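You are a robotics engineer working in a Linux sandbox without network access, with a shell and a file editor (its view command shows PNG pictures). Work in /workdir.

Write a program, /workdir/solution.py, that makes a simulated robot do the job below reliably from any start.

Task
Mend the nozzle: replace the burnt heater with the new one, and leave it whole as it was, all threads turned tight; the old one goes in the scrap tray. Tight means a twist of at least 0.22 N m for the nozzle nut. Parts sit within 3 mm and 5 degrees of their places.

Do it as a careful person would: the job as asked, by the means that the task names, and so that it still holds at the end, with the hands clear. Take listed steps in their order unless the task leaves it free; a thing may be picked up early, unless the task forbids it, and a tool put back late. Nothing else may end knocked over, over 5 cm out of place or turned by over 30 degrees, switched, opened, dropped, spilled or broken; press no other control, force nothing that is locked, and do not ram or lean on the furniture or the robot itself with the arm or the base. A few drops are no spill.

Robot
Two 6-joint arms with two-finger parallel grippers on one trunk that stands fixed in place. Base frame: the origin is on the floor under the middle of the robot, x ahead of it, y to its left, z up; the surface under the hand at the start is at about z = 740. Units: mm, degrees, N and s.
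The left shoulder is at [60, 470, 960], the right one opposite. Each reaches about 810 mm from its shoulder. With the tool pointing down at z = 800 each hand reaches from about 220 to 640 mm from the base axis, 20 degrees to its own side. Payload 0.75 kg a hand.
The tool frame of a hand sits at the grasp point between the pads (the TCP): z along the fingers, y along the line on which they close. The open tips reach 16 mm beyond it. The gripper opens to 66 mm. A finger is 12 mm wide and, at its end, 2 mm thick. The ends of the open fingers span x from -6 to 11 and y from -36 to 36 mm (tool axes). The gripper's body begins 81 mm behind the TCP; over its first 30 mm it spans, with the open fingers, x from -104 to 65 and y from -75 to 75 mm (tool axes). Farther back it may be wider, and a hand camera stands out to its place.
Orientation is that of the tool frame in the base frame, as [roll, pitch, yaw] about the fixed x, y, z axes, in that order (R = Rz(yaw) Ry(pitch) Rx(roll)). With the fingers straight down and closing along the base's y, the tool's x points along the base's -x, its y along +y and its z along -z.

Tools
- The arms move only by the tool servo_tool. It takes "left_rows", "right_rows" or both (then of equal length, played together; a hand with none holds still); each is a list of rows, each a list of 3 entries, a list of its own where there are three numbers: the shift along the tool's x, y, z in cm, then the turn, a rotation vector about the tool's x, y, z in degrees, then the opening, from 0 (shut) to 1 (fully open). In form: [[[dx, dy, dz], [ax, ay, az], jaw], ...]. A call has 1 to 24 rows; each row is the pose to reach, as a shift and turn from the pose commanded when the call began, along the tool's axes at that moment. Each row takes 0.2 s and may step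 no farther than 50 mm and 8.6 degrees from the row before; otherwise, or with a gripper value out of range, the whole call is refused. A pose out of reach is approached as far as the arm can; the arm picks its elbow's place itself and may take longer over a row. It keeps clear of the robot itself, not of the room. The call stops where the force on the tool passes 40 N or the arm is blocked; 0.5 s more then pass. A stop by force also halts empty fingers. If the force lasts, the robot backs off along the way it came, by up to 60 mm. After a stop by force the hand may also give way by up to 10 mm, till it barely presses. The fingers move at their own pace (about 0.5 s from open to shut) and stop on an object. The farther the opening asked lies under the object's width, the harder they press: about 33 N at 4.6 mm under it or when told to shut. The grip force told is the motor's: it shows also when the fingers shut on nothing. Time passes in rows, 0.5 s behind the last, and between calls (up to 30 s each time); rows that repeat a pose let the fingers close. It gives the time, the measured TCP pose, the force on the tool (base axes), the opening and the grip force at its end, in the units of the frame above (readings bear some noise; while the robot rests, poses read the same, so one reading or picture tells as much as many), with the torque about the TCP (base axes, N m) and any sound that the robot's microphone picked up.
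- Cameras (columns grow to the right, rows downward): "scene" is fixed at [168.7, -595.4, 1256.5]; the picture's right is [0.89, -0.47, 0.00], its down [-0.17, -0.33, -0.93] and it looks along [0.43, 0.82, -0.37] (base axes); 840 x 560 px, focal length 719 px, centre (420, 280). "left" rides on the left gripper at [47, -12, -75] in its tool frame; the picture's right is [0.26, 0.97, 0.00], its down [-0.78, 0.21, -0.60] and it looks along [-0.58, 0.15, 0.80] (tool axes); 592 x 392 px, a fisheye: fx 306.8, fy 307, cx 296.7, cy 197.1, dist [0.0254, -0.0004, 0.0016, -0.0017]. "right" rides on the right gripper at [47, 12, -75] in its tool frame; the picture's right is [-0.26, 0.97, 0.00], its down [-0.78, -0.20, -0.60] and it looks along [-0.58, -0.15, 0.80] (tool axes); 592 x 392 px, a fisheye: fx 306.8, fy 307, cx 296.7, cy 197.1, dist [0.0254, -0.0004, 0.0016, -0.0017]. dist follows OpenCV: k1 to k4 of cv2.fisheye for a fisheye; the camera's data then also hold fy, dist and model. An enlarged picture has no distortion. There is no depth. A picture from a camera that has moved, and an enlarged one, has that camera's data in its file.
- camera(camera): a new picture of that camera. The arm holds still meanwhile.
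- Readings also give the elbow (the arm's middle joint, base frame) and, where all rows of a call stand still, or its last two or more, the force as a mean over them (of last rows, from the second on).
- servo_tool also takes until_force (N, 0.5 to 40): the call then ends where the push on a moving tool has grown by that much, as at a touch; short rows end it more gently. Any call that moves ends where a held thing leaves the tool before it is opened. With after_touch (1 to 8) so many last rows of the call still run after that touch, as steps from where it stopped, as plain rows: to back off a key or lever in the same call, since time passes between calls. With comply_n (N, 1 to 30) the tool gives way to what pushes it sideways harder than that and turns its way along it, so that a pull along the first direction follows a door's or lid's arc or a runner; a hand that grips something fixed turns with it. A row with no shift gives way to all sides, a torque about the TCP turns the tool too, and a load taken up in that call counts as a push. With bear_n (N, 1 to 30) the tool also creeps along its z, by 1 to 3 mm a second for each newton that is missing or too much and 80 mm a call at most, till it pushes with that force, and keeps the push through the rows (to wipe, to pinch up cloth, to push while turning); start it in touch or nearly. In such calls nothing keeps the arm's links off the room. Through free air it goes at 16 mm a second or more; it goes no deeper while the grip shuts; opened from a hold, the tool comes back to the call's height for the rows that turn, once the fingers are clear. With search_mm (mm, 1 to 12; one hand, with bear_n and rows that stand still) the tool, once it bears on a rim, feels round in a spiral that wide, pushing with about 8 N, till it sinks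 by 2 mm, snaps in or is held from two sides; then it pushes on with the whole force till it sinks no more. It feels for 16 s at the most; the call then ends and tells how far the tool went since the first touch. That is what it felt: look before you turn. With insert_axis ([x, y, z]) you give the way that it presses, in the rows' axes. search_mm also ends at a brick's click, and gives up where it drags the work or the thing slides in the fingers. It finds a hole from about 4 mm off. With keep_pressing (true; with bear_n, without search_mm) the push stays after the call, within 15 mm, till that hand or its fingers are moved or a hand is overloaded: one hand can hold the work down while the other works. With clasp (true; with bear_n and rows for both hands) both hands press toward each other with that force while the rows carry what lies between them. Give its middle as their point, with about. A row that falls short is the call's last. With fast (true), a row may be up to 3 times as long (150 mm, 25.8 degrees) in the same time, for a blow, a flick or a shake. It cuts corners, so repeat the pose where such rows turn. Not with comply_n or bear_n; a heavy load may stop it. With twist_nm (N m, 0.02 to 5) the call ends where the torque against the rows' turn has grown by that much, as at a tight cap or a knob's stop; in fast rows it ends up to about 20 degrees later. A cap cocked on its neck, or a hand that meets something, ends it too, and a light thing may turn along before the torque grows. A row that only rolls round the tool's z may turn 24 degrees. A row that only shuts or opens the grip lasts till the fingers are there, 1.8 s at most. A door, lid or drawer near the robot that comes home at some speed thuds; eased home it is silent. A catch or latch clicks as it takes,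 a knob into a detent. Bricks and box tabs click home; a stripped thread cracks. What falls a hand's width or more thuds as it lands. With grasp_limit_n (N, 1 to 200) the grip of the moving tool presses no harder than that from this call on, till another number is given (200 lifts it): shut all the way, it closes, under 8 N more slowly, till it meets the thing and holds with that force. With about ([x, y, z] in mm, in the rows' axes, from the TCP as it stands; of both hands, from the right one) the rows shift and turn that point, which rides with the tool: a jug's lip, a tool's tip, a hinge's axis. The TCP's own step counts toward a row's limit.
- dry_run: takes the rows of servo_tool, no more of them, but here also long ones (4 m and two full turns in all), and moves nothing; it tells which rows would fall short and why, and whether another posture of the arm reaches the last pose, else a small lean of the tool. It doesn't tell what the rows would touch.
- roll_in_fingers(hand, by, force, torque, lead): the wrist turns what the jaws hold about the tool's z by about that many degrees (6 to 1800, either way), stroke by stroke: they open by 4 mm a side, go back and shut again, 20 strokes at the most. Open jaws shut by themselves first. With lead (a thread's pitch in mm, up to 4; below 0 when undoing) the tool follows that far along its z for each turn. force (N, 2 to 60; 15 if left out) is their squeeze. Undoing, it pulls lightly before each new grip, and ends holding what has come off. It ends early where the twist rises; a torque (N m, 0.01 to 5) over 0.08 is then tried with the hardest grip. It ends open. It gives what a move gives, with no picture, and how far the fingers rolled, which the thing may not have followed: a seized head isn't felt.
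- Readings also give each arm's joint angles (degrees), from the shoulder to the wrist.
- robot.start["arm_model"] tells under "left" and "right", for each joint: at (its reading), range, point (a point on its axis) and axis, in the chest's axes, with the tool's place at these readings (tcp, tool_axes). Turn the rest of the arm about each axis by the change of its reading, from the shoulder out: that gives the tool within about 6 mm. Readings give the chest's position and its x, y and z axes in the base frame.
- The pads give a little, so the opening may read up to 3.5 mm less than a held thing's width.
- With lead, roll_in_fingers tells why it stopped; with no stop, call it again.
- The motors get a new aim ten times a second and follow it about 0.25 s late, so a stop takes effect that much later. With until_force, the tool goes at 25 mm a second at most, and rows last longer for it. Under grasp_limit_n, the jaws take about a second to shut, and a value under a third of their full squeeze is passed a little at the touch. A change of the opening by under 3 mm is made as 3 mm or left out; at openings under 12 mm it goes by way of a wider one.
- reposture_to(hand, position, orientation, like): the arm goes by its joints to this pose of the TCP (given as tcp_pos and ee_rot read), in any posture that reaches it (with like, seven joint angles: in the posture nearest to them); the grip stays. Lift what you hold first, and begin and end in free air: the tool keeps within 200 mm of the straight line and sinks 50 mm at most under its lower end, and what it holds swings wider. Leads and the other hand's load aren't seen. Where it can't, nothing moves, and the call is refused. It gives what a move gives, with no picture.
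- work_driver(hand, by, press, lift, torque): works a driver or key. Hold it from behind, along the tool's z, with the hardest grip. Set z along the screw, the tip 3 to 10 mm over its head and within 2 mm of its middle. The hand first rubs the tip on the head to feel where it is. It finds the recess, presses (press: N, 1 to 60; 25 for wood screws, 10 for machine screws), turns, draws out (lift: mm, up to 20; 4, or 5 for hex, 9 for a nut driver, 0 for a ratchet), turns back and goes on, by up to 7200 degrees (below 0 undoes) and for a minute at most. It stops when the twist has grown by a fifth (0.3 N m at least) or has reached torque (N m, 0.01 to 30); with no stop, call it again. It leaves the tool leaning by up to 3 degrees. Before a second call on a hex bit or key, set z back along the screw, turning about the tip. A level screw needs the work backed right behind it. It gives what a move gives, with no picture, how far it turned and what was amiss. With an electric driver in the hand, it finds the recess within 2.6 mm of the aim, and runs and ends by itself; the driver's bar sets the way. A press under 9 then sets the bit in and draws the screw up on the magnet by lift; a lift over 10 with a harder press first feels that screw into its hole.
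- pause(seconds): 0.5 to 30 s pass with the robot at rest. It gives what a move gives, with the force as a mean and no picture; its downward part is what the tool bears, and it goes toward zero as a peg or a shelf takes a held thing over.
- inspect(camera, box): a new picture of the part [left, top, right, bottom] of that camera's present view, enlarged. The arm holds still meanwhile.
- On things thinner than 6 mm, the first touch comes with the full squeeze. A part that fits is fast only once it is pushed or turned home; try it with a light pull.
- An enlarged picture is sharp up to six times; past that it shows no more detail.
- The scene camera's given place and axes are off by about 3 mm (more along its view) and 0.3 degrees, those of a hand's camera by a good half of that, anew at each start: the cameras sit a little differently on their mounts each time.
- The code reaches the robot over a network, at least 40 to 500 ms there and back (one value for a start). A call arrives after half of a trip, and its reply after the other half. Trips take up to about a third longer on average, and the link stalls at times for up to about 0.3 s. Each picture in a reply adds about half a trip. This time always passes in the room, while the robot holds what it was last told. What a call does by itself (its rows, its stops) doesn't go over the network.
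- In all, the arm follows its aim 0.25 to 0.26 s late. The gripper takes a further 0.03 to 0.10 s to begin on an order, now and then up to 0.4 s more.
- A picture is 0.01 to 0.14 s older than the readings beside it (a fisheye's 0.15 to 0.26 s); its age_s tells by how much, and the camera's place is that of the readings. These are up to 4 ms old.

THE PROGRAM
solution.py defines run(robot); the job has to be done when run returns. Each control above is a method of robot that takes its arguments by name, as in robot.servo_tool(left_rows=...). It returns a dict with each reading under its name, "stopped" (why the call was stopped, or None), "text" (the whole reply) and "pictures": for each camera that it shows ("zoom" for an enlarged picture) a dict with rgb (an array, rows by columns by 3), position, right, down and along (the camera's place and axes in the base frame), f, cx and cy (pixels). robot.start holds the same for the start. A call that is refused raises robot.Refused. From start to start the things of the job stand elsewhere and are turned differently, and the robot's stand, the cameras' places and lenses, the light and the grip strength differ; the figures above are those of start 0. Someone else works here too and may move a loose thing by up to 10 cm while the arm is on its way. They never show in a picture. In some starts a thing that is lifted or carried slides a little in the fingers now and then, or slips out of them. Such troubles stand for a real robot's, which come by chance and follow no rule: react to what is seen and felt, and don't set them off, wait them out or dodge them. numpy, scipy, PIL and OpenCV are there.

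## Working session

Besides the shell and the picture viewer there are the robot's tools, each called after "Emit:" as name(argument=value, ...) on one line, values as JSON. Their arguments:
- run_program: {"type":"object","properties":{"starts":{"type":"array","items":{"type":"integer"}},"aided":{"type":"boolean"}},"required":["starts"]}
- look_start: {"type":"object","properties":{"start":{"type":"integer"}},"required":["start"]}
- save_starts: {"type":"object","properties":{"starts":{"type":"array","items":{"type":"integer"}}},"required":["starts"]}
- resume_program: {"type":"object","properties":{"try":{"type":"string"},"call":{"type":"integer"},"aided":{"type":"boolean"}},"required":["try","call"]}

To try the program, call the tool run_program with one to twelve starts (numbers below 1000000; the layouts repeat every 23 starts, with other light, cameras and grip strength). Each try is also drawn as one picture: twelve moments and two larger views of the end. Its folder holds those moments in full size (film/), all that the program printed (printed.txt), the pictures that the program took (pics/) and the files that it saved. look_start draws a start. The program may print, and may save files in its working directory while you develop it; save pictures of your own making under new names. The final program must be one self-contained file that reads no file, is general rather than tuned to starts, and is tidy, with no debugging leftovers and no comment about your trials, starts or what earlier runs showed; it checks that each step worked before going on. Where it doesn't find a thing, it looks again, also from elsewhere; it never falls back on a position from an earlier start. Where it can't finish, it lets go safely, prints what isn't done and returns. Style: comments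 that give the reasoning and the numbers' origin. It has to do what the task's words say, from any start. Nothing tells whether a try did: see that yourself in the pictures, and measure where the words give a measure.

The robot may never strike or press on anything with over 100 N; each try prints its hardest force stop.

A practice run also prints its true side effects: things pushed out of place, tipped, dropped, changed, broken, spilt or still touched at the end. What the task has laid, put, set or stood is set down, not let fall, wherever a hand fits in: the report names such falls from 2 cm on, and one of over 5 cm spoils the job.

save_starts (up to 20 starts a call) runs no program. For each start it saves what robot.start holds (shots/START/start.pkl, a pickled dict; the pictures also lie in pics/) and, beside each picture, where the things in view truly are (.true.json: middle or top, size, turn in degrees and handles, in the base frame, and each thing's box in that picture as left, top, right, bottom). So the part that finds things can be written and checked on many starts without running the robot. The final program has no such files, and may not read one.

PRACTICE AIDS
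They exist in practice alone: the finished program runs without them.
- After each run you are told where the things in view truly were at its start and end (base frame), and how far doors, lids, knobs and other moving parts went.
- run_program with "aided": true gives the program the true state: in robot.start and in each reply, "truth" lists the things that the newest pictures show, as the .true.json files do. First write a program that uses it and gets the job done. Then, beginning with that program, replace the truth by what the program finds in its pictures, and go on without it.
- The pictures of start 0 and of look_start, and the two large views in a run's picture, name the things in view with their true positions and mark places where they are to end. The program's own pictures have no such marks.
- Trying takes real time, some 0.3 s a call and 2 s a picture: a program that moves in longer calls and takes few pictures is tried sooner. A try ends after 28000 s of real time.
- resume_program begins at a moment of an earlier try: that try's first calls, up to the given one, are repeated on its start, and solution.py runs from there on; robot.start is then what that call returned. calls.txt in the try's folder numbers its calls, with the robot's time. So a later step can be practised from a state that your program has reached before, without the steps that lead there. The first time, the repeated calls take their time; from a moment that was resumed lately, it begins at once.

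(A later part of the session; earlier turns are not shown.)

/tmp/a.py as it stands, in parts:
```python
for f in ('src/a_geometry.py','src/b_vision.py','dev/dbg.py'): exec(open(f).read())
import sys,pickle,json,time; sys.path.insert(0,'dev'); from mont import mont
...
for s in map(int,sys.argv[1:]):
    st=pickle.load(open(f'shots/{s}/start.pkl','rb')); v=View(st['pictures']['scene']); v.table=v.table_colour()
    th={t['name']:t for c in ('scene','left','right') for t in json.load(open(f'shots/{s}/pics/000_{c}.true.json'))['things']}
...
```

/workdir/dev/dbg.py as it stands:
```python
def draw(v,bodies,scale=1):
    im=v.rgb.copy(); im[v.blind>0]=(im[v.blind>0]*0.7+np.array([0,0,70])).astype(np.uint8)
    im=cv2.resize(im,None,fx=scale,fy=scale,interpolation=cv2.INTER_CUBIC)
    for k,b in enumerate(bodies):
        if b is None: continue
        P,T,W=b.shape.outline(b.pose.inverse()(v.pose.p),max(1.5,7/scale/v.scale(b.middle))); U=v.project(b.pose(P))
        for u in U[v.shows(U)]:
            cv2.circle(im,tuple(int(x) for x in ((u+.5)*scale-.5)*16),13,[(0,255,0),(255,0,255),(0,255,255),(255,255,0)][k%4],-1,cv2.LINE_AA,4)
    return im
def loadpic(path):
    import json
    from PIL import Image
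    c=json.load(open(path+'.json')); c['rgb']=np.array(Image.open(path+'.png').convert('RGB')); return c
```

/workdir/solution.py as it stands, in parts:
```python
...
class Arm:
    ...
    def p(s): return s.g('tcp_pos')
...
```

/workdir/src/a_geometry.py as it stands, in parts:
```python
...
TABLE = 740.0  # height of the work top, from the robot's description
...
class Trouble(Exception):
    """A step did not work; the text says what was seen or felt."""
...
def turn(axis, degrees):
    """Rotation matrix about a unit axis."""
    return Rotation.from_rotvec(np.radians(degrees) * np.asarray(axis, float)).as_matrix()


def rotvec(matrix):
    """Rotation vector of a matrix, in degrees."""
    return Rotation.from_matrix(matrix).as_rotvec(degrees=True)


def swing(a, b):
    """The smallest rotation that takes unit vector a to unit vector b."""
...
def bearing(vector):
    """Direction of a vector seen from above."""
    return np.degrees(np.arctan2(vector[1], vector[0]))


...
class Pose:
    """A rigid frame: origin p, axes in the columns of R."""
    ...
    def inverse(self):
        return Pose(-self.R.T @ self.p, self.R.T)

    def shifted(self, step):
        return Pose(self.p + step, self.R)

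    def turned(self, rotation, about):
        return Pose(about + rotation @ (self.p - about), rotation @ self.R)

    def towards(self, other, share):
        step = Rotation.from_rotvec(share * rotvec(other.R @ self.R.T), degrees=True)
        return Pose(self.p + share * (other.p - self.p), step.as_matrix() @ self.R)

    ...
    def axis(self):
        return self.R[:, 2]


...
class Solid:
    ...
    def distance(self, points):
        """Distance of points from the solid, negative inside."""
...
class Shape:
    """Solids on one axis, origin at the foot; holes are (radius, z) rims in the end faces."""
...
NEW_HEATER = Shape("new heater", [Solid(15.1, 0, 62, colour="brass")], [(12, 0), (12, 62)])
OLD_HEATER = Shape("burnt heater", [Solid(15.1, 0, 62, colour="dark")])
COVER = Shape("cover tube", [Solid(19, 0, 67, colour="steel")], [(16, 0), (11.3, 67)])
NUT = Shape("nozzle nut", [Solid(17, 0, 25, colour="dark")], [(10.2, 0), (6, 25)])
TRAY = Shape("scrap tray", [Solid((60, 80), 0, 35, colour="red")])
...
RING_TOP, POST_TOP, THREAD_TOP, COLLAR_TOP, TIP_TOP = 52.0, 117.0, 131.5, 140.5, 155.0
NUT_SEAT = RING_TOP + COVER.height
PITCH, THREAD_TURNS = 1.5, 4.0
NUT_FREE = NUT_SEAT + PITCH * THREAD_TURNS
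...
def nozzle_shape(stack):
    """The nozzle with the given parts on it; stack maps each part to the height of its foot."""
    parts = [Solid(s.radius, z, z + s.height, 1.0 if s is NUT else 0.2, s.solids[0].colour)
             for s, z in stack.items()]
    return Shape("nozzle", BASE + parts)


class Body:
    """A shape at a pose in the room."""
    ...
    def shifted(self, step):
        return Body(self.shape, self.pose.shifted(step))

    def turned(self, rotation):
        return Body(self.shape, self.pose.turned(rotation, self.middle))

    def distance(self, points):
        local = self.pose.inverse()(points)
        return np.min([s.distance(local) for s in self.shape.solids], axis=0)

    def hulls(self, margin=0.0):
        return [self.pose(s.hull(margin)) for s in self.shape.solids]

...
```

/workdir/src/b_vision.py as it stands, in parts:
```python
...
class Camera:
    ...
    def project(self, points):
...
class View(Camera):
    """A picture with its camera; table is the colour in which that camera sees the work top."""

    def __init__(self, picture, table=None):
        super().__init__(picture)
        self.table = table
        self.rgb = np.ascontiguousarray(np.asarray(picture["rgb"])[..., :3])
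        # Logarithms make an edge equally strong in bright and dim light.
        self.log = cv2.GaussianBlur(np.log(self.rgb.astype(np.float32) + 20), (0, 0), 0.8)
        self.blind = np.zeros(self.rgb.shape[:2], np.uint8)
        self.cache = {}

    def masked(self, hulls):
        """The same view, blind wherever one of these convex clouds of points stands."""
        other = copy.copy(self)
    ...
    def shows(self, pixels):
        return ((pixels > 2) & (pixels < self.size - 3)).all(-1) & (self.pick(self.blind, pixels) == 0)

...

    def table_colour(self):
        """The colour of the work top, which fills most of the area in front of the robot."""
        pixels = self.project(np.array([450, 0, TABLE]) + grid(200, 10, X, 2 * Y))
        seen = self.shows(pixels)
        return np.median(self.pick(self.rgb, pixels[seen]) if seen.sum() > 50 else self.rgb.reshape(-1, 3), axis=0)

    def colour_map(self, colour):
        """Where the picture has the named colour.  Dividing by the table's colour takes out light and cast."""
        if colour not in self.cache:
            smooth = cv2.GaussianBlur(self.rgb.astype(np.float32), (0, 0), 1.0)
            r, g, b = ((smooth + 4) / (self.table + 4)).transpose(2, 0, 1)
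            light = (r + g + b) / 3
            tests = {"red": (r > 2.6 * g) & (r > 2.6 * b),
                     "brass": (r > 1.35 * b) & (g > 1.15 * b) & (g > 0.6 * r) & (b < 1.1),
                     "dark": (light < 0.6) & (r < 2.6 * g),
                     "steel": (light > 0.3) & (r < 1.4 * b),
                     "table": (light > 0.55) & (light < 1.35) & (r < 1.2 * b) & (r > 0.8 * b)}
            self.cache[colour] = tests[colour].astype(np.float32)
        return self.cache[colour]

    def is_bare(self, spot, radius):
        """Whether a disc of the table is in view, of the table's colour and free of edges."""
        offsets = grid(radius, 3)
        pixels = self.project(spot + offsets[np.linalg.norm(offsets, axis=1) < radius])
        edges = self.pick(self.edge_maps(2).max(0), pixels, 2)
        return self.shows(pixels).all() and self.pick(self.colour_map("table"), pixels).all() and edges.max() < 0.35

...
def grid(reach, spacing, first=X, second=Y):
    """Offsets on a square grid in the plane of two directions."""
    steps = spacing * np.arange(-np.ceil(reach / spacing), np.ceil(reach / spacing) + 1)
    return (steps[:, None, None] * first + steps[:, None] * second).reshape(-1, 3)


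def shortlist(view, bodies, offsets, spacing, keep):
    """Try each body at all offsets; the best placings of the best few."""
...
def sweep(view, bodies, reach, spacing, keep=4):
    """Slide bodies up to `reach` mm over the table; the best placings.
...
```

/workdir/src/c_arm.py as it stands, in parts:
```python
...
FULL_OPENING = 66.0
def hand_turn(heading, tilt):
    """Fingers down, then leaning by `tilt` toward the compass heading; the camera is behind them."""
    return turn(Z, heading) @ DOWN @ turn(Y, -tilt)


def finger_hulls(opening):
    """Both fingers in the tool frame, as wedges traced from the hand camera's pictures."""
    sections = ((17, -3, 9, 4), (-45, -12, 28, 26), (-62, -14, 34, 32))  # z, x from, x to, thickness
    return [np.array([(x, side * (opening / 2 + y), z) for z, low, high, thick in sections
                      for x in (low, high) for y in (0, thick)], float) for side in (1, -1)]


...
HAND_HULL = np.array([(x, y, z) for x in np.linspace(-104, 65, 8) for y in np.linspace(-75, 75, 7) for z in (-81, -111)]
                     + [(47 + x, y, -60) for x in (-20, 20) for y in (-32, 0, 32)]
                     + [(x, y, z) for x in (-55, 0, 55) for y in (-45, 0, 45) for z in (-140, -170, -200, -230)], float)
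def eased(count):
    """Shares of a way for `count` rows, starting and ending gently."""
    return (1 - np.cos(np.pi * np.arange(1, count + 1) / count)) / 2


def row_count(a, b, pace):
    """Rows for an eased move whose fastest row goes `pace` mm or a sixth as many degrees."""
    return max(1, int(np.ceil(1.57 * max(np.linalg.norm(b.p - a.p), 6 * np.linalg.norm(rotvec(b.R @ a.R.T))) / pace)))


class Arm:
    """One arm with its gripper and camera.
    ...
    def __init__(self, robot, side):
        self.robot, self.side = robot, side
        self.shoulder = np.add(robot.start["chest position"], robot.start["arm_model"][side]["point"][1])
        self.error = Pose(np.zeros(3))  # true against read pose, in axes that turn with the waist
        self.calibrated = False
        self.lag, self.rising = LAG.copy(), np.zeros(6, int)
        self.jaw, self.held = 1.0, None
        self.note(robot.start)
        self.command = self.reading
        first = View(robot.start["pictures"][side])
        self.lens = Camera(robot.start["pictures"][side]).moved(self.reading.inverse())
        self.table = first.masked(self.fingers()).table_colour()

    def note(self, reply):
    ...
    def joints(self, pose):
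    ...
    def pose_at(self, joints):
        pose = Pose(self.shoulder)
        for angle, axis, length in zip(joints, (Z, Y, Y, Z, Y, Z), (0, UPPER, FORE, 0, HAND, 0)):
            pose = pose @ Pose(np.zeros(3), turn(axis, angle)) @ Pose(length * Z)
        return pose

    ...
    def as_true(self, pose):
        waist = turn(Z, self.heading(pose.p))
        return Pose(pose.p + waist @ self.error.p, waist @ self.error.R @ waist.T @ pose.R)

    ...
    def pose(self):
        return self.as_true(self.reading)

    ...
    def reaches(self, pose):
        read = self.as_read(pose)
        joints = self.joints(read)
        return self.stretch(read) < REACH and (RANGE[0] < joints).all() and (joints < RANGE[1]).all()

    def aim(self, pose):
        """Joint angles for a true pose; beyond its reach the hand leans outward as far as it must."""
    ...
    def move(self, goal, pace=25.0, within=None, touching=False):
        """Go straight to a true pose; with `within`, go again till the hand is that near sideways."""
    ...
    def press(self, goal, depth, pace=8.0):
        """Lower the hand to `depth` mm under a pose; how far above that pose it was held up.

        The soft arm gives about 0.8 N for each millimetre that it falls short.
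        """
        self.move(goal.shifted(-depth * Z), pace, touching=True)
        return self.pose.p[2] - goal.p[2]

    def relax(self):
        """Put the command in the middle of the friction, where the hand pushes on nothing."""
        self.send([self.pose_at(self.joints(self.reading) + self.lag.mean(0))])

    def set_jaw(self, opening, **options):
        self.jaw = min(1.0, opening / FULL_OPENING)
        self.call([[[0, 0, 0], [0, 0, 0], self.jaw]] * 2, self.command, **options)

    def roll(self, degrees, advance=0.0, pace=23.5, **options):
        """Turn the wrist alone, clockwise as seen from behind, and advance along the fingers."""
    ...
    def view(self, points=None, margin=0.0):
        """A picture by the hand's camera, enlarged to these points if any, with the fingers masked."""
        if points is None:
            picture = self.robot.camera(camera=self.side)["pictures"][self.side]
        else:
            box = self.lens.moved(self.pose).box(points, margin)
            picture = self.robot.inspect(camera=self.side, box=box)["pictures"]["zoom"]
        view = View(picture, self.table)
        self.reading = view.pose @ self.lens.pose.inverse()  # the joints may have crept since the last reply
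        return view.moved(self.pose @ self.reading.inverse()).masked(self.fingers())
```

View /tmp/m.png

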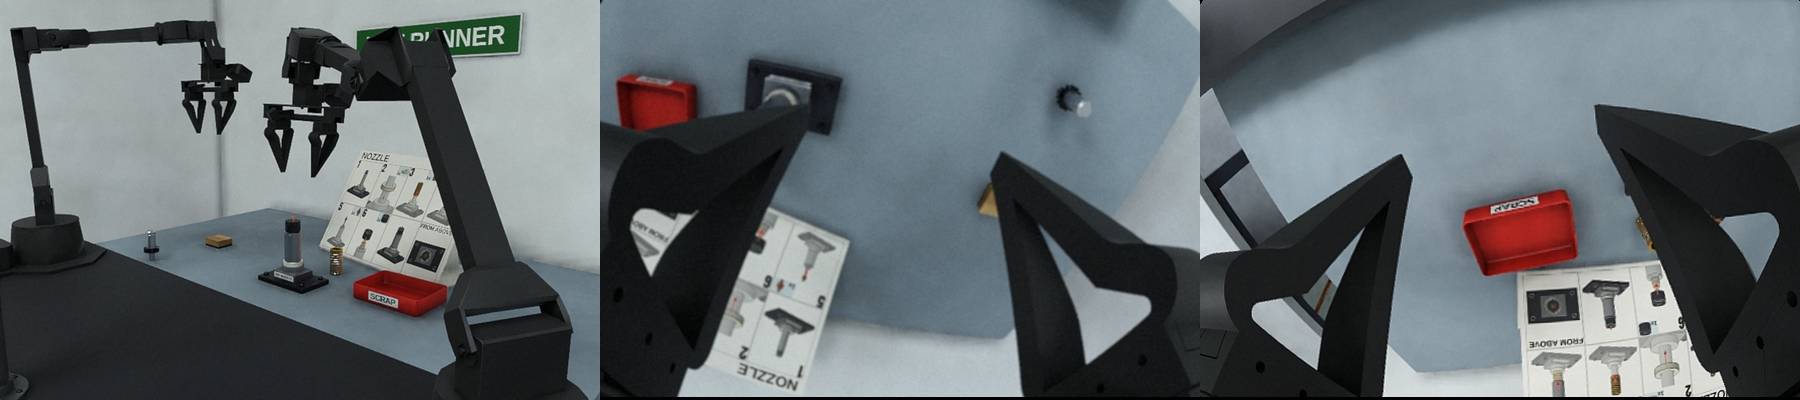

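```bash
cd /workdir; python3 - <<'E'
s=open('src/b_vision.py').read()
a=s.index('    def table_colour(self'); b=s.index('    def colour_map(')
s=s[:a]+'''    def table_colour(self):
        """The grey-blue in which this picture shows the work top in front of the robot."""
        pixels = self.project(np.array([450, 0, TABLE]) + grid(200, 3, X, 2 * Y))
        colours = self.pick(self.rgb, pixels[self.shows(pixels)]).astype(float)
        colours = colours[(colours.min(1) > 55) & (colours[:, 0] < 1.05 * colours[:, 2])]
        return np.median(colours, axis=0) if len(colours) > 50 else np.array([115, 127, 135])

'''+s[b:]
s=s.replace('''    """A picture with its camera; table is the colour in which that camera sees the work top."""

    def __init__(self, picture, table=None):
        super().__init__(picture)
        self.table = table
''','''    """A picture with its camera."""

    def __init__(self, picture):
        super().__init__(picture)
''')
s=s.replace("(self.table + 4)","(self.table_colour() + 4)")
open('src/b_vision.py','w').write(s)
s=open('src/c_arm.py').read()
s=s.replace('''        first = View(robot.start["pictures"][side])
''','').replace('''        self.table = first.masked(self.fingers()).table_colour()
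''','').replace("View(picture, self.table)","View(picture)")
open('src/c_arm.py','w').write(s)
s=open('/tmp/a.py').read()
s=s.replace("; v.table=v.table_colour()","")
open('/tmp/a.py','w').write(s)
E
cat > src/d_job.py <<'EOF'


# ---------------------------------------------------------------- the bench

FOUND = 0.33  # support from which a fit counts; right fits get 0.45 to 0.85
UPRIGHT = ((20, 20, 0.3), (0.05, 0.05, 10))  # leeway of a thing that stands on the table
GRIP_HEIGHT = {NUT: 21.0, COVER: 52.0, NEW_HEATER: 47.0, OLD_HEATER: 47.0}  # the tips reach 17 mm lower
SEAT = {OLD_HEATER: RING_TOP, NEW_HEATER: RING_TOP, COVER: RING_TOP, NUT: NUT_FREE}
APPROACH = 75.0  # from this far back along the fingers the camera sees all of a part
OVER_TIP = TIP_TOP + 14
CLEARANCE = 10.0


def standing(shape, point):
    return Body(shape, Pose([point[0], point[1], TABLE]))


def backed(tool, distance=APPROACH):
    return tool.shifted(-distance * tool.axis)


class Bench:
    """What is known of the things on the table, and the ways to look at them and move among them."""

    def __init__(self, robot):
        self.robot = robot
        self.arms = [Arm(robot, "left"), Arm(robot, "right")]
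        self.base = None  # pose of the nozzle's plate
        self.stack = {COVER: RING_TOP, OLD_HEATER: RING_TOP, NUT: NUT_SEAT}
        self.loose = {}

    @property
    def nozzle(self):
        hidden = (OLD_HEATER, NEW_HEATER) if COVER in self.stack else ()
        return Body(nozzle_shape({s: z for s, z in self.stack.items() if s not in hidden}), self.base)

    def on_post(self, shape, height):
        return Body(shape, Pose(self.base(height * Z)))

    def bodies(self, but=()):
        return ([self.nozzle] if self.base else []) + [b for s, b in self.loose.items() if s not in but]

    # Looking

    def scene(self):
        return View(self.robot.camera(camera="scene")["pictures"]["scene"])

    def find_nozzle(self, view):
        """The round stem is found first, whatever the plate's turn; then the plate."""
        whole = nozzle_shape({COVER: RING_TOP, NUT: NUT_SEAT})
        stems = sweep(view, [standing(Shape("stem", whole.solids[2:]), (500, 0))], 450, 5)
        guesses = [best for stem in stems for best in shortlist(
            view, [Body(whole, stem.pose).turned(turn(Z, a)) for a in range(-90, 90, 10)], grid(8, 4), 4, 1)]
        return best_fit(view, guesses, 3, UPRIGHT)

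    def find_standing(self, view, shape, around, reach):
        view = view.masked([hull for body in self.bodies([shape, TRAY]) for hull in body.hulls()])
        turns, spacing = ([0], 5) if shape.round else (range(-90, 90, 15), 12)
        guesses = sweep(view, [standing(shape, around).turned(turn(Z, a)) for a in turns], reach, spacing)
        return best_fit(view, guesses, 0.6 * spacing, UPRIGHT)

    def sight(self, arm, body, slack, leeway=(20.0, 12.0), variants=()):
        """Fit a body that is within `slack` mm of its supposed place, in an enlarged picture by the hand."""
        view = arm.view(body.points(), slack + 6)
        away = np.linalg.norm(body.middle - view.pose.p)
        nearer = [b for b in self.loose.values()
                  if b.shape not in (body.shape, TRAY) and np.linalg.norm(b.middle - view.pose.p) < away]
        if arm.held:
            nearer.append(arm.load())
        view = view.masked([hull for b in nearer for hull in b.hulls(1.5)])
        spacing = np.clip(slack / 6, 1.5, 4)
        return best_fit(view, sweep(view, [body, *variants], slack, spacing, 2), spacing, leeway)

    def calibrate(self, arm, close=False):
        """Look at the nozzle and put any difference down to the arm's readings.

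        close: the hand has moved little since the last look, so only its position is corrected.
        """
        nozzle = self.nozzle
        tries = [(5, (3.0, 0.05))] if close else [(16, (20.0, 2.0))] if arm.calibrated else []
        for slack, leeway in tries + [(55, (20.0, 8.0))]:
            variants = [nozzle.shifted(z * Z).turned(turn(Z, a)) for z in (-14, 0, 14) for a in (-4, 0, 4) if slack > 20]
            seen, support = self.sight(arm, nozzle, slack, leeway, variants)
            if support > FOUND and slack > 20:  # a first rough fit is followed by a sharper picture
                arm.correct(nozzle.pose @ seen.pose.inverse())
                seen, support = self.sight(arm, nozzle, 6)
            if support > FOUND:
                arm.correct(nozzle.pose @ seen.pose.inverse())
                return
        raise Trouble("the hand's camera does not show the nozzle as it should be")

    def measure_load(self, arm):
        """See how the part sits in the fingers: it may have slid along the pads or swung between them."""
        self.check_grip(arm)
        load, tool = arm.load(), arm.pose
        view = arm.view(load.points(), 10)
        swung = [Body(load.shape, load.pose.turned(turn(tool.R @ Y, a), tool.p)) for a in range(-12, 13, 4)]
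        guesses = [load] + shortlist(view, swung, grid(12, 1.5, tool.R @ X, tool.axis), 1.5, 2)
        seen, support = best_fit(view, guesses, 1.5, (5.0, 5.0))
        if support < FOUND:
            raise Trouble(f"the {load.shape.name} does not show in the fingers as it should")
        arm.held = Body(load.shape, arm.pose.inverse() @ seen.pose)

    def check_grip(self, arm):
        """The pads give, so the opening reads about 1 mm under the part's width."""
        if abs(arm.opening - (2 * arm.held.shape.radius - 1)) > 3:
            raise Trouble(f"the fingers are {arm.opening:.0f} mm apart and don't hold the {arm.held.shape.name}")

    def spots(self, arm, shape):
        """Bare places on the table between the nozzle and an arm, nearest first."""
        heading = arm.heading(self.base.p)
        middle = self.base.p + turn(Z, heading) @ [-150, 0, 0]
        self.travel(arm, Pose(middle + turn(Z, heading) @ [-60, 0, 300], hand_turn(heading, -10)))
        view = arm.view()
        places = middle + grid(180, 20)
        room = np.min([body.distance(places + 5 * Z) for body in self.bodies([shape])], axis=0)
        places = sorted(places[room > 70], key=lambda p: np.linalg.norm(p - middle))
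        return [p for p in places if view.is_bare(p, 42)]

    # Moving

    def clearance(self, arm, tool, held=None, but=()):
        """How near the hand at this pose, with its load, comes to the table and the known things."""
        points = [tool(HAND_HULL)] + [tool(hull) for hull in finger_hulls(FULL_OPENING)]
        if held:
            points.append(tool(held.points()))
        points = np.concatenate(points)
        return min([points[:, 2].min() - TABLE] + [body.distance(points).min() for body in self.bodies(but)])

    def travel(self, arm, goal, within=None):
        """Go up, across by the joints and down, as high as the things on the way ask for."""
        start = arm.pose
        if row_count(start, goal, 30) > 3:
            room = min(25, self.clearance(arm, start, arm.held) - 3, self.clearance(arm, goal, arm.held) - 3)
            floor = min(max(start.p[2], goal.p[2]), TABLE + 250)
            for height in floor + np.arange(0, 260, 30):
                up, over = (p.shifted(max(0, height - p.p[2]) * Z) for p in (start, goal))
                first, last = arm.aim(up), arm.aim(over)
                count = max(row_count(up, over, 30), int(np.abs(last - first).max() / 4))
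                aims = [first + share * (last - first) for share in eased(count)]
                if all(self.clearance(arm, arm.as_true(arm.pose_at(q)), arm.held) > room for q in aims):
                    break
            else:
                raise Trouble("there is no free way for the hand")
            legs = [[arm.aim(a.towards(b, share)) for share in eased(row_count(a, b, 30))] if b.p[2] != a.p[2] else []
                    for a, b in ((start, up), (over, goal))]
            arm.follow(legs[0] + aims + legs[1])
            if within is None:
                return
        arm.move(goal, within=within)

    def rest(self, arm):
        """Draw the hand back and up, clear of the work and of the other arm."""
        heading = -40 * np.sign(arm.shoulder[1])
        self.travel(arm, Pose(arm.shoulder + turn(Z, heading) @ [300, 0, 90], hand_turn(heading, 0)))
EOF
cat > src/e_steps.py <<'EOF'


# ---------------------------------------------------------------- the job

POST_TILT = 15  # lean of the hand at the post: enough for reach, little enough to see the base
STROKE = 150.0  # the wrist rolls between minus and plus this


def tool_for(body, held, heading):
    """The tool pose that puts a held part at an upright body's place, with the hand's lean toward a heading."""
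    level = swing(held.pose.axis, body.pose.axis)
    level = turn(body.pose.axis, heading - bearing(level @ Y) + 90) @ level
    return Pose(body.pose.p - level @ held.pose.p, level)


def gripped(shape, tilt):
    """A part in the tool frame, as a hand that leans by `tilt` takes it."""
    return Body(shape, Pose(GRIP_HEIGHT[shape] * Z, hand_turn(0, tilt)).inverse())


class Job(Bench):
    def survey(self):
        view = self.scene()
        nozzle, support = self.find_nozzle(view)
        if support < 0.48:
            raise Trouble("the nozzle was not found")
        self.base = Pose([*nozzle.pose.p[:2], TABLE], turn(Z, bearing(nozzle.pose.R @ X)))
        for shape in (TRAY, NEW_HEATER):
            body, support = self.find_standing(view, shape, (500, 0), 560)
            if support > FOUND:
                self.loose[shape] = body
        self.arms.sort(key=lambda arm: np.linalg.norm(arm.shoulder - self.base.p))
        self.rest(self.arms[1])
        self.view_nozzle(self.arms[0])

    def view_nozzle(self, arm):
        heading = arm.heading(self.base.p)
        spot = self.base.p + turn(Z, heading) @ [-75, 0, 215]
        while not arm.reaches(Pose(spot, hand_turn(heading, POST_TILT))):
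            spot -= turn(Z, heading) @ X * 20
        self.travel(arm, Pose(spot, hand_turn(heading, POST_TILT)))
        self.calibrate(arm)

    def heading_for(self, arm, body, held, rise):
        """A direction from which the hand can hold a part at this place, come, go and lift it by `rise`."""
        for swerve in (0, 15, -15, 30, -30, 50, -50):
            heading = arm.heading(body.pose.p) + swerve
            tool = tool_for(body, held, heading)
            poses = (tool, tool.shifted(rise * Z), backed(tool))
            if all(arm.reaches(pose) and self.hand_room(pose, body) for pose in poses):
                return heading
        return None

    def hand_room(self, tool, body):
        fingers = np.concatenate([tool(hull) for hull in finger_hulls(FULL_OPENING)])
        hand = tool(HAND_HULL)
        if hand[:, 2].min() < TABLE + CLEARANCE:
            return False
        for other in self.bodies([body.shape]):
            own = other.distance(body.middle[None])[0] < 5
            if other.distance(hand if own else np.r_[hand, fingers]).min() < CLEARANCE:
                return False
        return True

    def take(self, arm, body, tilt, heading):
        shape, grip = body.shape, gripped(body.shape, tilt)
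        arm.jaw = 1.0
        self.travel(arm, backed(tool_for(body, grip, heading)))
        if shape in self.stack:
            self.calibrate(arm)
        else:
            seen, support = self.sight(arm, body, 30, (20.0, 1.0))
            if support < FOUND:
                raise Trouble(f"the {shape.name} is not where it was")
            body = seen
        arm.move(tool_for(body, grip, heading), pace=18, within=1.0)
        arm.held = Body(shape, arm.pose.inverse() @ body.pose)
        arm.set_jaw(0)
        self.check_grip(arm)
        rise = OVER_TIP - self.stack[shape] if shape in self.stack else 30
        arm.move(arm.pose.shifted(rise * Z), pace=14, touching=True)
        self.stack.pop(shape, None)
        self.loose.pop(shape, None)
        self.measure_load(arm)

    def let_go(self, arm):
        """Open without a jerk and back off along the fingers; returns the part where it was left."""
        arm.relax()
        left = arm.load()
        arm.set_jaw(FULL_OPENING)
        arm.held = None
        arm.move(backed(arm.pose), pace=18)
        return left

    def stand(self, arm, place, heading):
        """Set the held part down by touch."""
        self.travel(arm, tool_for(place.shifted(30 * Z), arm.held, heading))
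        self.measure_load(arm)
        tool = tool_for(place, arm.held, heading)
        arm.move(tool.shifted(12 * Z), pace=12)
        for depth in (7, 14, 21):
            if arm.press(tool, depth, pace=6) > 3.5 - depth:
                break
        else:
            raise Trouble(f"the {place.shape.name} did not meet the table")
        left = self.let_go(arm)
        seen, support = self.sight(arm, left, 10, (20.0, 1.0))
        if support < FOUND:
            raise Trouble(f"the {place.shape.name} does not stand where it was put")
        self.loose[place.shape] = standing(place.shape, seen.pose.p)

    def thread_on(self, arm, heading):
        """Lower the held part over the post."""
        shape = arm.held.shape

        def at(height):
            return tool_for(self.on_post(shape, height), arm.held, heading)

        self.travel(arm, at(OVER_TIP + 10).shifted(turn(Z, heading) @ [-50, 0, 0]))
        self.measure_load(arm)
        self.calibrate(arm)
        arm.move(at(OVER_TIP - 6), pace=15, within=0.8)
        self.calibrate(arm, close=True)
        narrow = {NEW_HEATER: THREAD_TOP, COVER: RING_TOP + NEW_HEATER.height, NUT: COLLAR_TOP}[shape]
        arm.move(at(narrow + 5), pace=10, within=0.6)
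        self.measure_load(arm)
        self.calibrate(arm, close=True)
        arm.move(at(narrow + 3), pace=6, within=0.35)
        for height in (narrow - 8, narrow - 22, SEAT[shape] + 12):
            if height > SEAT[shape] + 5:
                short = arm.press(at(height), 0)
                note("down", height, short)
        short = arm.press(at(SEAT[shape]), 7, pace=6)
        note("seat", short)
        left = self.let_go(arm)
        self.stack[shape] = SEAT[shape]
        self.calibrate(arm)
        seen, support = self.sight(arm, self.on_post(shape, SEAT[shape]), 4, (5.0, 1.0))
        note("sits", seen.pose.p - self.base.p, support)

    def bring(self, shape, places):
        """Move a part to the first of some places that works; places is None for the post."""
        body = self.on_post(shape, self.stack[shape]) if shape in self.stack else self.loose[shape]
        rise = OVER_TIP - self.stack[shape] if shape in self.stack else 30
        arm = self.arms[0]
        goals = [self.on_post(shape, SEAT[shape])] if places is None else [Body(shape, Pose(p)) for p in places]
        for tilt in (POST_TILT, 25, 35, 45, 55):
            grip = gripped(shape, tilt)
            pick = self.heading_for(arm, body, grip, rise)
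            if pick is None:
                continue
            for goal in goals[:12]:
                put = self.heading_for(arm, goal, grip, OVER_TIP - SEAT[shape] if places is None else 30)
                if put is not None:
                    note("bring", shape.name, "tilt", tilt, "to", goal.pose.p)
                    self.take(arm, body, tilt, pick)
                    if places is None:
                        self.thread_on(arm, put)
                    else:
                        self.stand(arm, goal, put)
                    return
        raise Trouble(f"the {shape.name} is out of reach")

    def at_nut(self):
        """Set the open fingers round the nut, upright and on its axis."""
        arm = self.arms[0]
        tool = tool_for(self.on_post(NUT, self.stack[NUT]), gripped(NUT, 0), arm.heading(self.base.p))
        arm.jaw = 1.0
        self.travel(arm, tool.shifted(45 * Z))
        self.calibrate(arm)
        arm.move(tool.shifted(5 * Z), pace=12, within=0.8)
        self.calibrate(arm, close=True)
        arm.move(tool, pace=6, within=0.4)
        return arm

    def wind_to(self, arm, angle):
        arm.set_jaw(2 * NUT.radius + 14)
        arm.roll(angle - arm.joints(arm.command)[5])

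    def unscrew(self):
        arm = self.at_nut()
        lead = PITCH * 2 * STROKE / 360
        for stroke in range(9):
            self.wind_to(arm, STROKE)
            arm.set_jaw(0)
            arm.roll(-2 * STROKE, -lead)
            note("stroke", stroke, arm.pose.p - self.base.p, arm.opening, arm.twist)
            if (stroke + 1) * lead > PITCH * THREAD_TURNS:
                here = arm.pose
                arm.move(here.shifted(6 * Z), pace=5, touching=True)
                rise = arm.pose.p[2] - here.p[2]
                note("pull", rise)
                arm.press(here, 2, pace=5)
                arm.relax()
                if rise > 3.5:
                    break
        else:
            raise Trouble("the nut did not come free")
        self.stack[NUT] = NUT_FREE
        self.wind_to(arm, 0)
        arm.move(arm.pose.shifted(45 * Z))

    def screw(self):
        arm = self.at_nut()
        lead = PITCH * 2 * STROKE / 360
        for stroke in range(9):
            self.wind_to(arm, -STROKE)
            arm.set_jaw(0, grasp_limit_n=8)
            stopped = arm.roll(2 * STROKE, lead, pace=13, twist_nm=0.1)
            note("stroke", stroke, arm.pose.p - self.base.p, arm.opening, arm.twist, arm.joints(arm.reading)[5], stopped)
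            if stopped:
                break
            self.wind_to(arm, 0)
            seen, support = self.sight(arm, self.on_post(NUT, self.stack[NUT]), 4, (5.0, 1.0))
            note("sits", seen.pose.p - self.base.p, support)
        self.wind_to(arm, -20)
        arm.set_jaw(0, grasp_limit_n=200)
        for step in range(30):
            arm.roll(2.5)
            note("tighten", arm.twist, arm.joints(arm.reading)[5], arm.joints(arm.command)[5])
            if abs(arm.twist) > 0.36:
                break
        arm.relax()
        self.stack[NUT] = NUT_SEAT
        self.wind_to(arm, 0)
        arm.move(arm.pose.shifted(45 * Z))
        self.calibrate(arm)
        seen, support = self.sight(arm, self.on_post(NUT, self.stack[NUT]), 4, (5.0, 1.0))
        note("sits", seen.pose.p - self.base.p, support)

    def tray_places(self):
        tray = self.loose[TRAY].pose
        places = [tray([x, y, 4]) for x in (0, -12, 12, -24, 24) for y in (0, -20, 20, -40, 40)]
        return sorted(places, key=lambda p: np.linalg.norm(p - self.arms[0].shoulder))

    def work(self):
        self.survey()
        self.unscrew()
        for shape in (NUT, COVER):
            self.bring(shape, self.spots(self.arms[0], shape))
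        self.bring(OLD_HEATER, self.tray_places())
        for shape in (NEW_HEATER, COVER, NUT):
            self.bring(shape, None)
        self.screw()
        self.rest(self.arms[0])


def run(robot):
    try:
        Job(robot).work()
    except Trouble as trouble:
        print("Not done:", trouble)
EOF
cat > dev/hooks.py <<'EOF'


# ---- development hooks
import sys, pickle
from PIL import Image
np.set_printoptions(precision=2, suppress=True, linewidth=200)
_LOG = open('log.txt', 'w'); _S = dict(n=0, t=0.0, calls=0)
def _fmt(a): return ' '.join(f'{x:.2f}' if isinstance(x, (float, np.floating)) else str(x) for x in a)
def log(*a): _LOG.write(f"[{_S['t']:.0f}s #{_S['calls']}] " + _fmt(a) + '\n'); _LOG.flush()
def note(*a): log('NOTE', *a)
_best_fit = best_fit
def best_fit(view, guesses, slack, leeway=(20.0, 12.0)):
    body, support = _best_fit(view, guesses, slack, leeway)
    _S['n'] += 1; who = sys._getframe(1).f_code.co_name + '<' + sys._getframe(2).f_code.co_name
    im = draw(view, [body]); cv2.putText(im, f"{_S['n']} {who} {support:.2f}", (4, 18), 0, .6, (255, 255, 0), 2)
    Image.fromarray(im).save(f"f{_S['n']:03d}.jpg", quality=88)
    if body is not None: log(f"fit f{_S['n']:03d}", who, body.shape.name, float(support), body.pose.p, 'axis', np.degrees(body.pose.axis[:2]))
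    else: log(f"fit f{_S['n']:03d}", who, None)
    return body, support
_correct = Arm.correct
def correct(self, motion):
    a = self.pose; _correct(self, motion); w = turn(Z, -self.heading(a.p))
    log('  corrected by', w @ (self.pose.p - a.p), w @ rotvec(motion.R), 'error', self.error.p, rotvec(self.error.R))
Arm.correct = correct
_follow = Arm.follow
def follow(self, aims, touching=False):
    _follow(self, aims, touching); g = self.pose_at(aims[-1]); w = turn(Z, -self.heading(g.p))
    log('  follow', sys._getframe(2).f_code.co_name, len(aims), 'T' if touching else '-', 'at', self.pose.p, 'miss', w @ (g.p - self.reading.p), 'q', aims[-1] - self.joints(self.reading), 'lag', self.joints(self.command) - self.joints(self.reading))
Arm.follow = follow
_ml = Bench.measure_load
def measure_load(self, arm):
    a = arm.held; _ml(self, arm); h = arm.held
    log('  held', h.pose(GRIP_HEIGHT[h.shape] * Z), 'axis', np.degrees(np.arcsin(h.pose.axis[:2])), 'was', a.pose(GRIP_HEIGHT[h.shape] * Z), np.degrees(np.arcsin(a.pose.axis[:2])), 'opening', arm.opening)
Bench.measure_load = measure_load
class _Spy:
    def __init__(s, robot): s._r = robot
    def __getattr__(s, k):
        f = getattr(s._r, k)
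        if k in ('start', 'Refused'): return f
        def g(**kw):
            r = f(**kw); _S['calls'] += 1; _S['t'] = r.get('clock', _S['t'])
            if r.get('stopped'): log('STOPPED', r['text'])
            elif any(w in r.get('text', '') for w in ('sound', 'heard', 'thud', 'click', 'crack', 'short')): log('TEXT', r['text'])
            return r
        return g
_run = run
def run(robot):
    _run(_Spy(robot)); log('END')
EOF
cat > dev/build.sh <<'EOF'
#!/bin/bash
cd /workdir
if [ "$1" = final ]; then cat src/[a-z]_*.py > solution.py
else { cat src/[a-z]_*.py; echo; echo; sed '/^def loadpic/,$d' dev/dbg.py; cat dev/hooks.py; } > solution.py; fi
python3 -m py_compile solution.py && wc -l solution.py
EOF
chmod +x dev/build.sh; dev/build.sh; export OMP_NUM_THREADS=1 OPENBLAS_NUM_THREADS=1; timeout 300 python3 /tmp/a.py 10 11 13 17 18 | cut -c1-130
```

```text
1165 solution.py
10 noz [ 4.4 -2.2] yaw -0.3 [68 68 68 68] 1.4s | heat [ 4.7 -6.9] [64 65 63 63] 0.2s | tray [4.9 1.6] -0.8 [45 34 37 46] 0.6s
11 noz [ -2.2 -11.1] yaw 0.1 [67 35 35 26] 1.5s | heat [-2.8 -8.9] [75 53 54 39] 0.2s | tray [ -2.2 -19.6] -0.9 [84 84 84 84] 0.6s
13 noz [ 4.3 -9. ] yaw 0.4 [57 26  5  8] 1.3s | heat [ -2.1 -17.3] [63 37  0  0] 0.2s | tray [  5.3 -10.2] -0.3 [48 48 51 51] 0.6s
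17 noz [  0.3 -17.2] yaw -1.1 [62 37 40  9] 1.4s | heat [ -5.5 -24.6] [62 44 50 17] 0.2s | tray [ 1.8 -9.6] -0.0 [50 42 50 40] 0.5
18 noz [-8.1 -6.4] yaw -0.8 [63 63 17  7] 1.3s | heat [-13.6  -9.9] [62 52 44 25] 0.2s | tray [-3.  -0.3] -0.1 [52 52 52 52] 0.6s
```

Emit:
run_program(starts=[0])

```text
start 0: the program ran to its end; ended at 366 s after 243 calls; force stops 0; side effects: none; picture: runs/008_start0/film.png
truly, at the start (base frame, mm): insulating ring middle [490.0, 200.0, 787.0], turned -90.0 degrees; new heater middle [617.0, 241.0, 771.0], turned 145.0 degrees; cover tube middle [490.0, 200.0, 825.0], turned -90.0 degrees; copper tip middle [490.0, 200.0, 877.0], turned -90.0 degrees; nozzle nut middle [490.0, 200.0, 872.0], turned -90.0 degrees; scrap top [560.0, -40.0, 744.0], turned -90.0 degrees; geared core middle [360.0, 580.0, 780.0], turned -81.0 degrees; scrap tray middle [560.0, -40.0, 757.0], turned -90.0 degrees; tip holder middle [570.0, 570.0, 751.0], turned -90.0 degrees
truly, at the end (base frame, mm): insulating ring middle [490.0, 200.0, 787.0], turned -90.0 degrees; new heater middle [490.0, 200.0, 823.0], turned -32.0 degrees; cover tube middle [491.0, 200.0, 825.0], turned -26.0 degrees; copper tip middle [490.0, 200.0, 877.0], turned -95.0 degrees; nozzle nut middle [490.0, 200.0, 877.0], turned -68.0 degrees; burnt heater middle [541.0, 0.0, 775.0], turned -97.0 degrees; scrap top [560.0, -40.0, 744.0], turned -90.0 degrees; geared core middle [360.0, 580.0, 780.0], turned -81.0 degrees
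```

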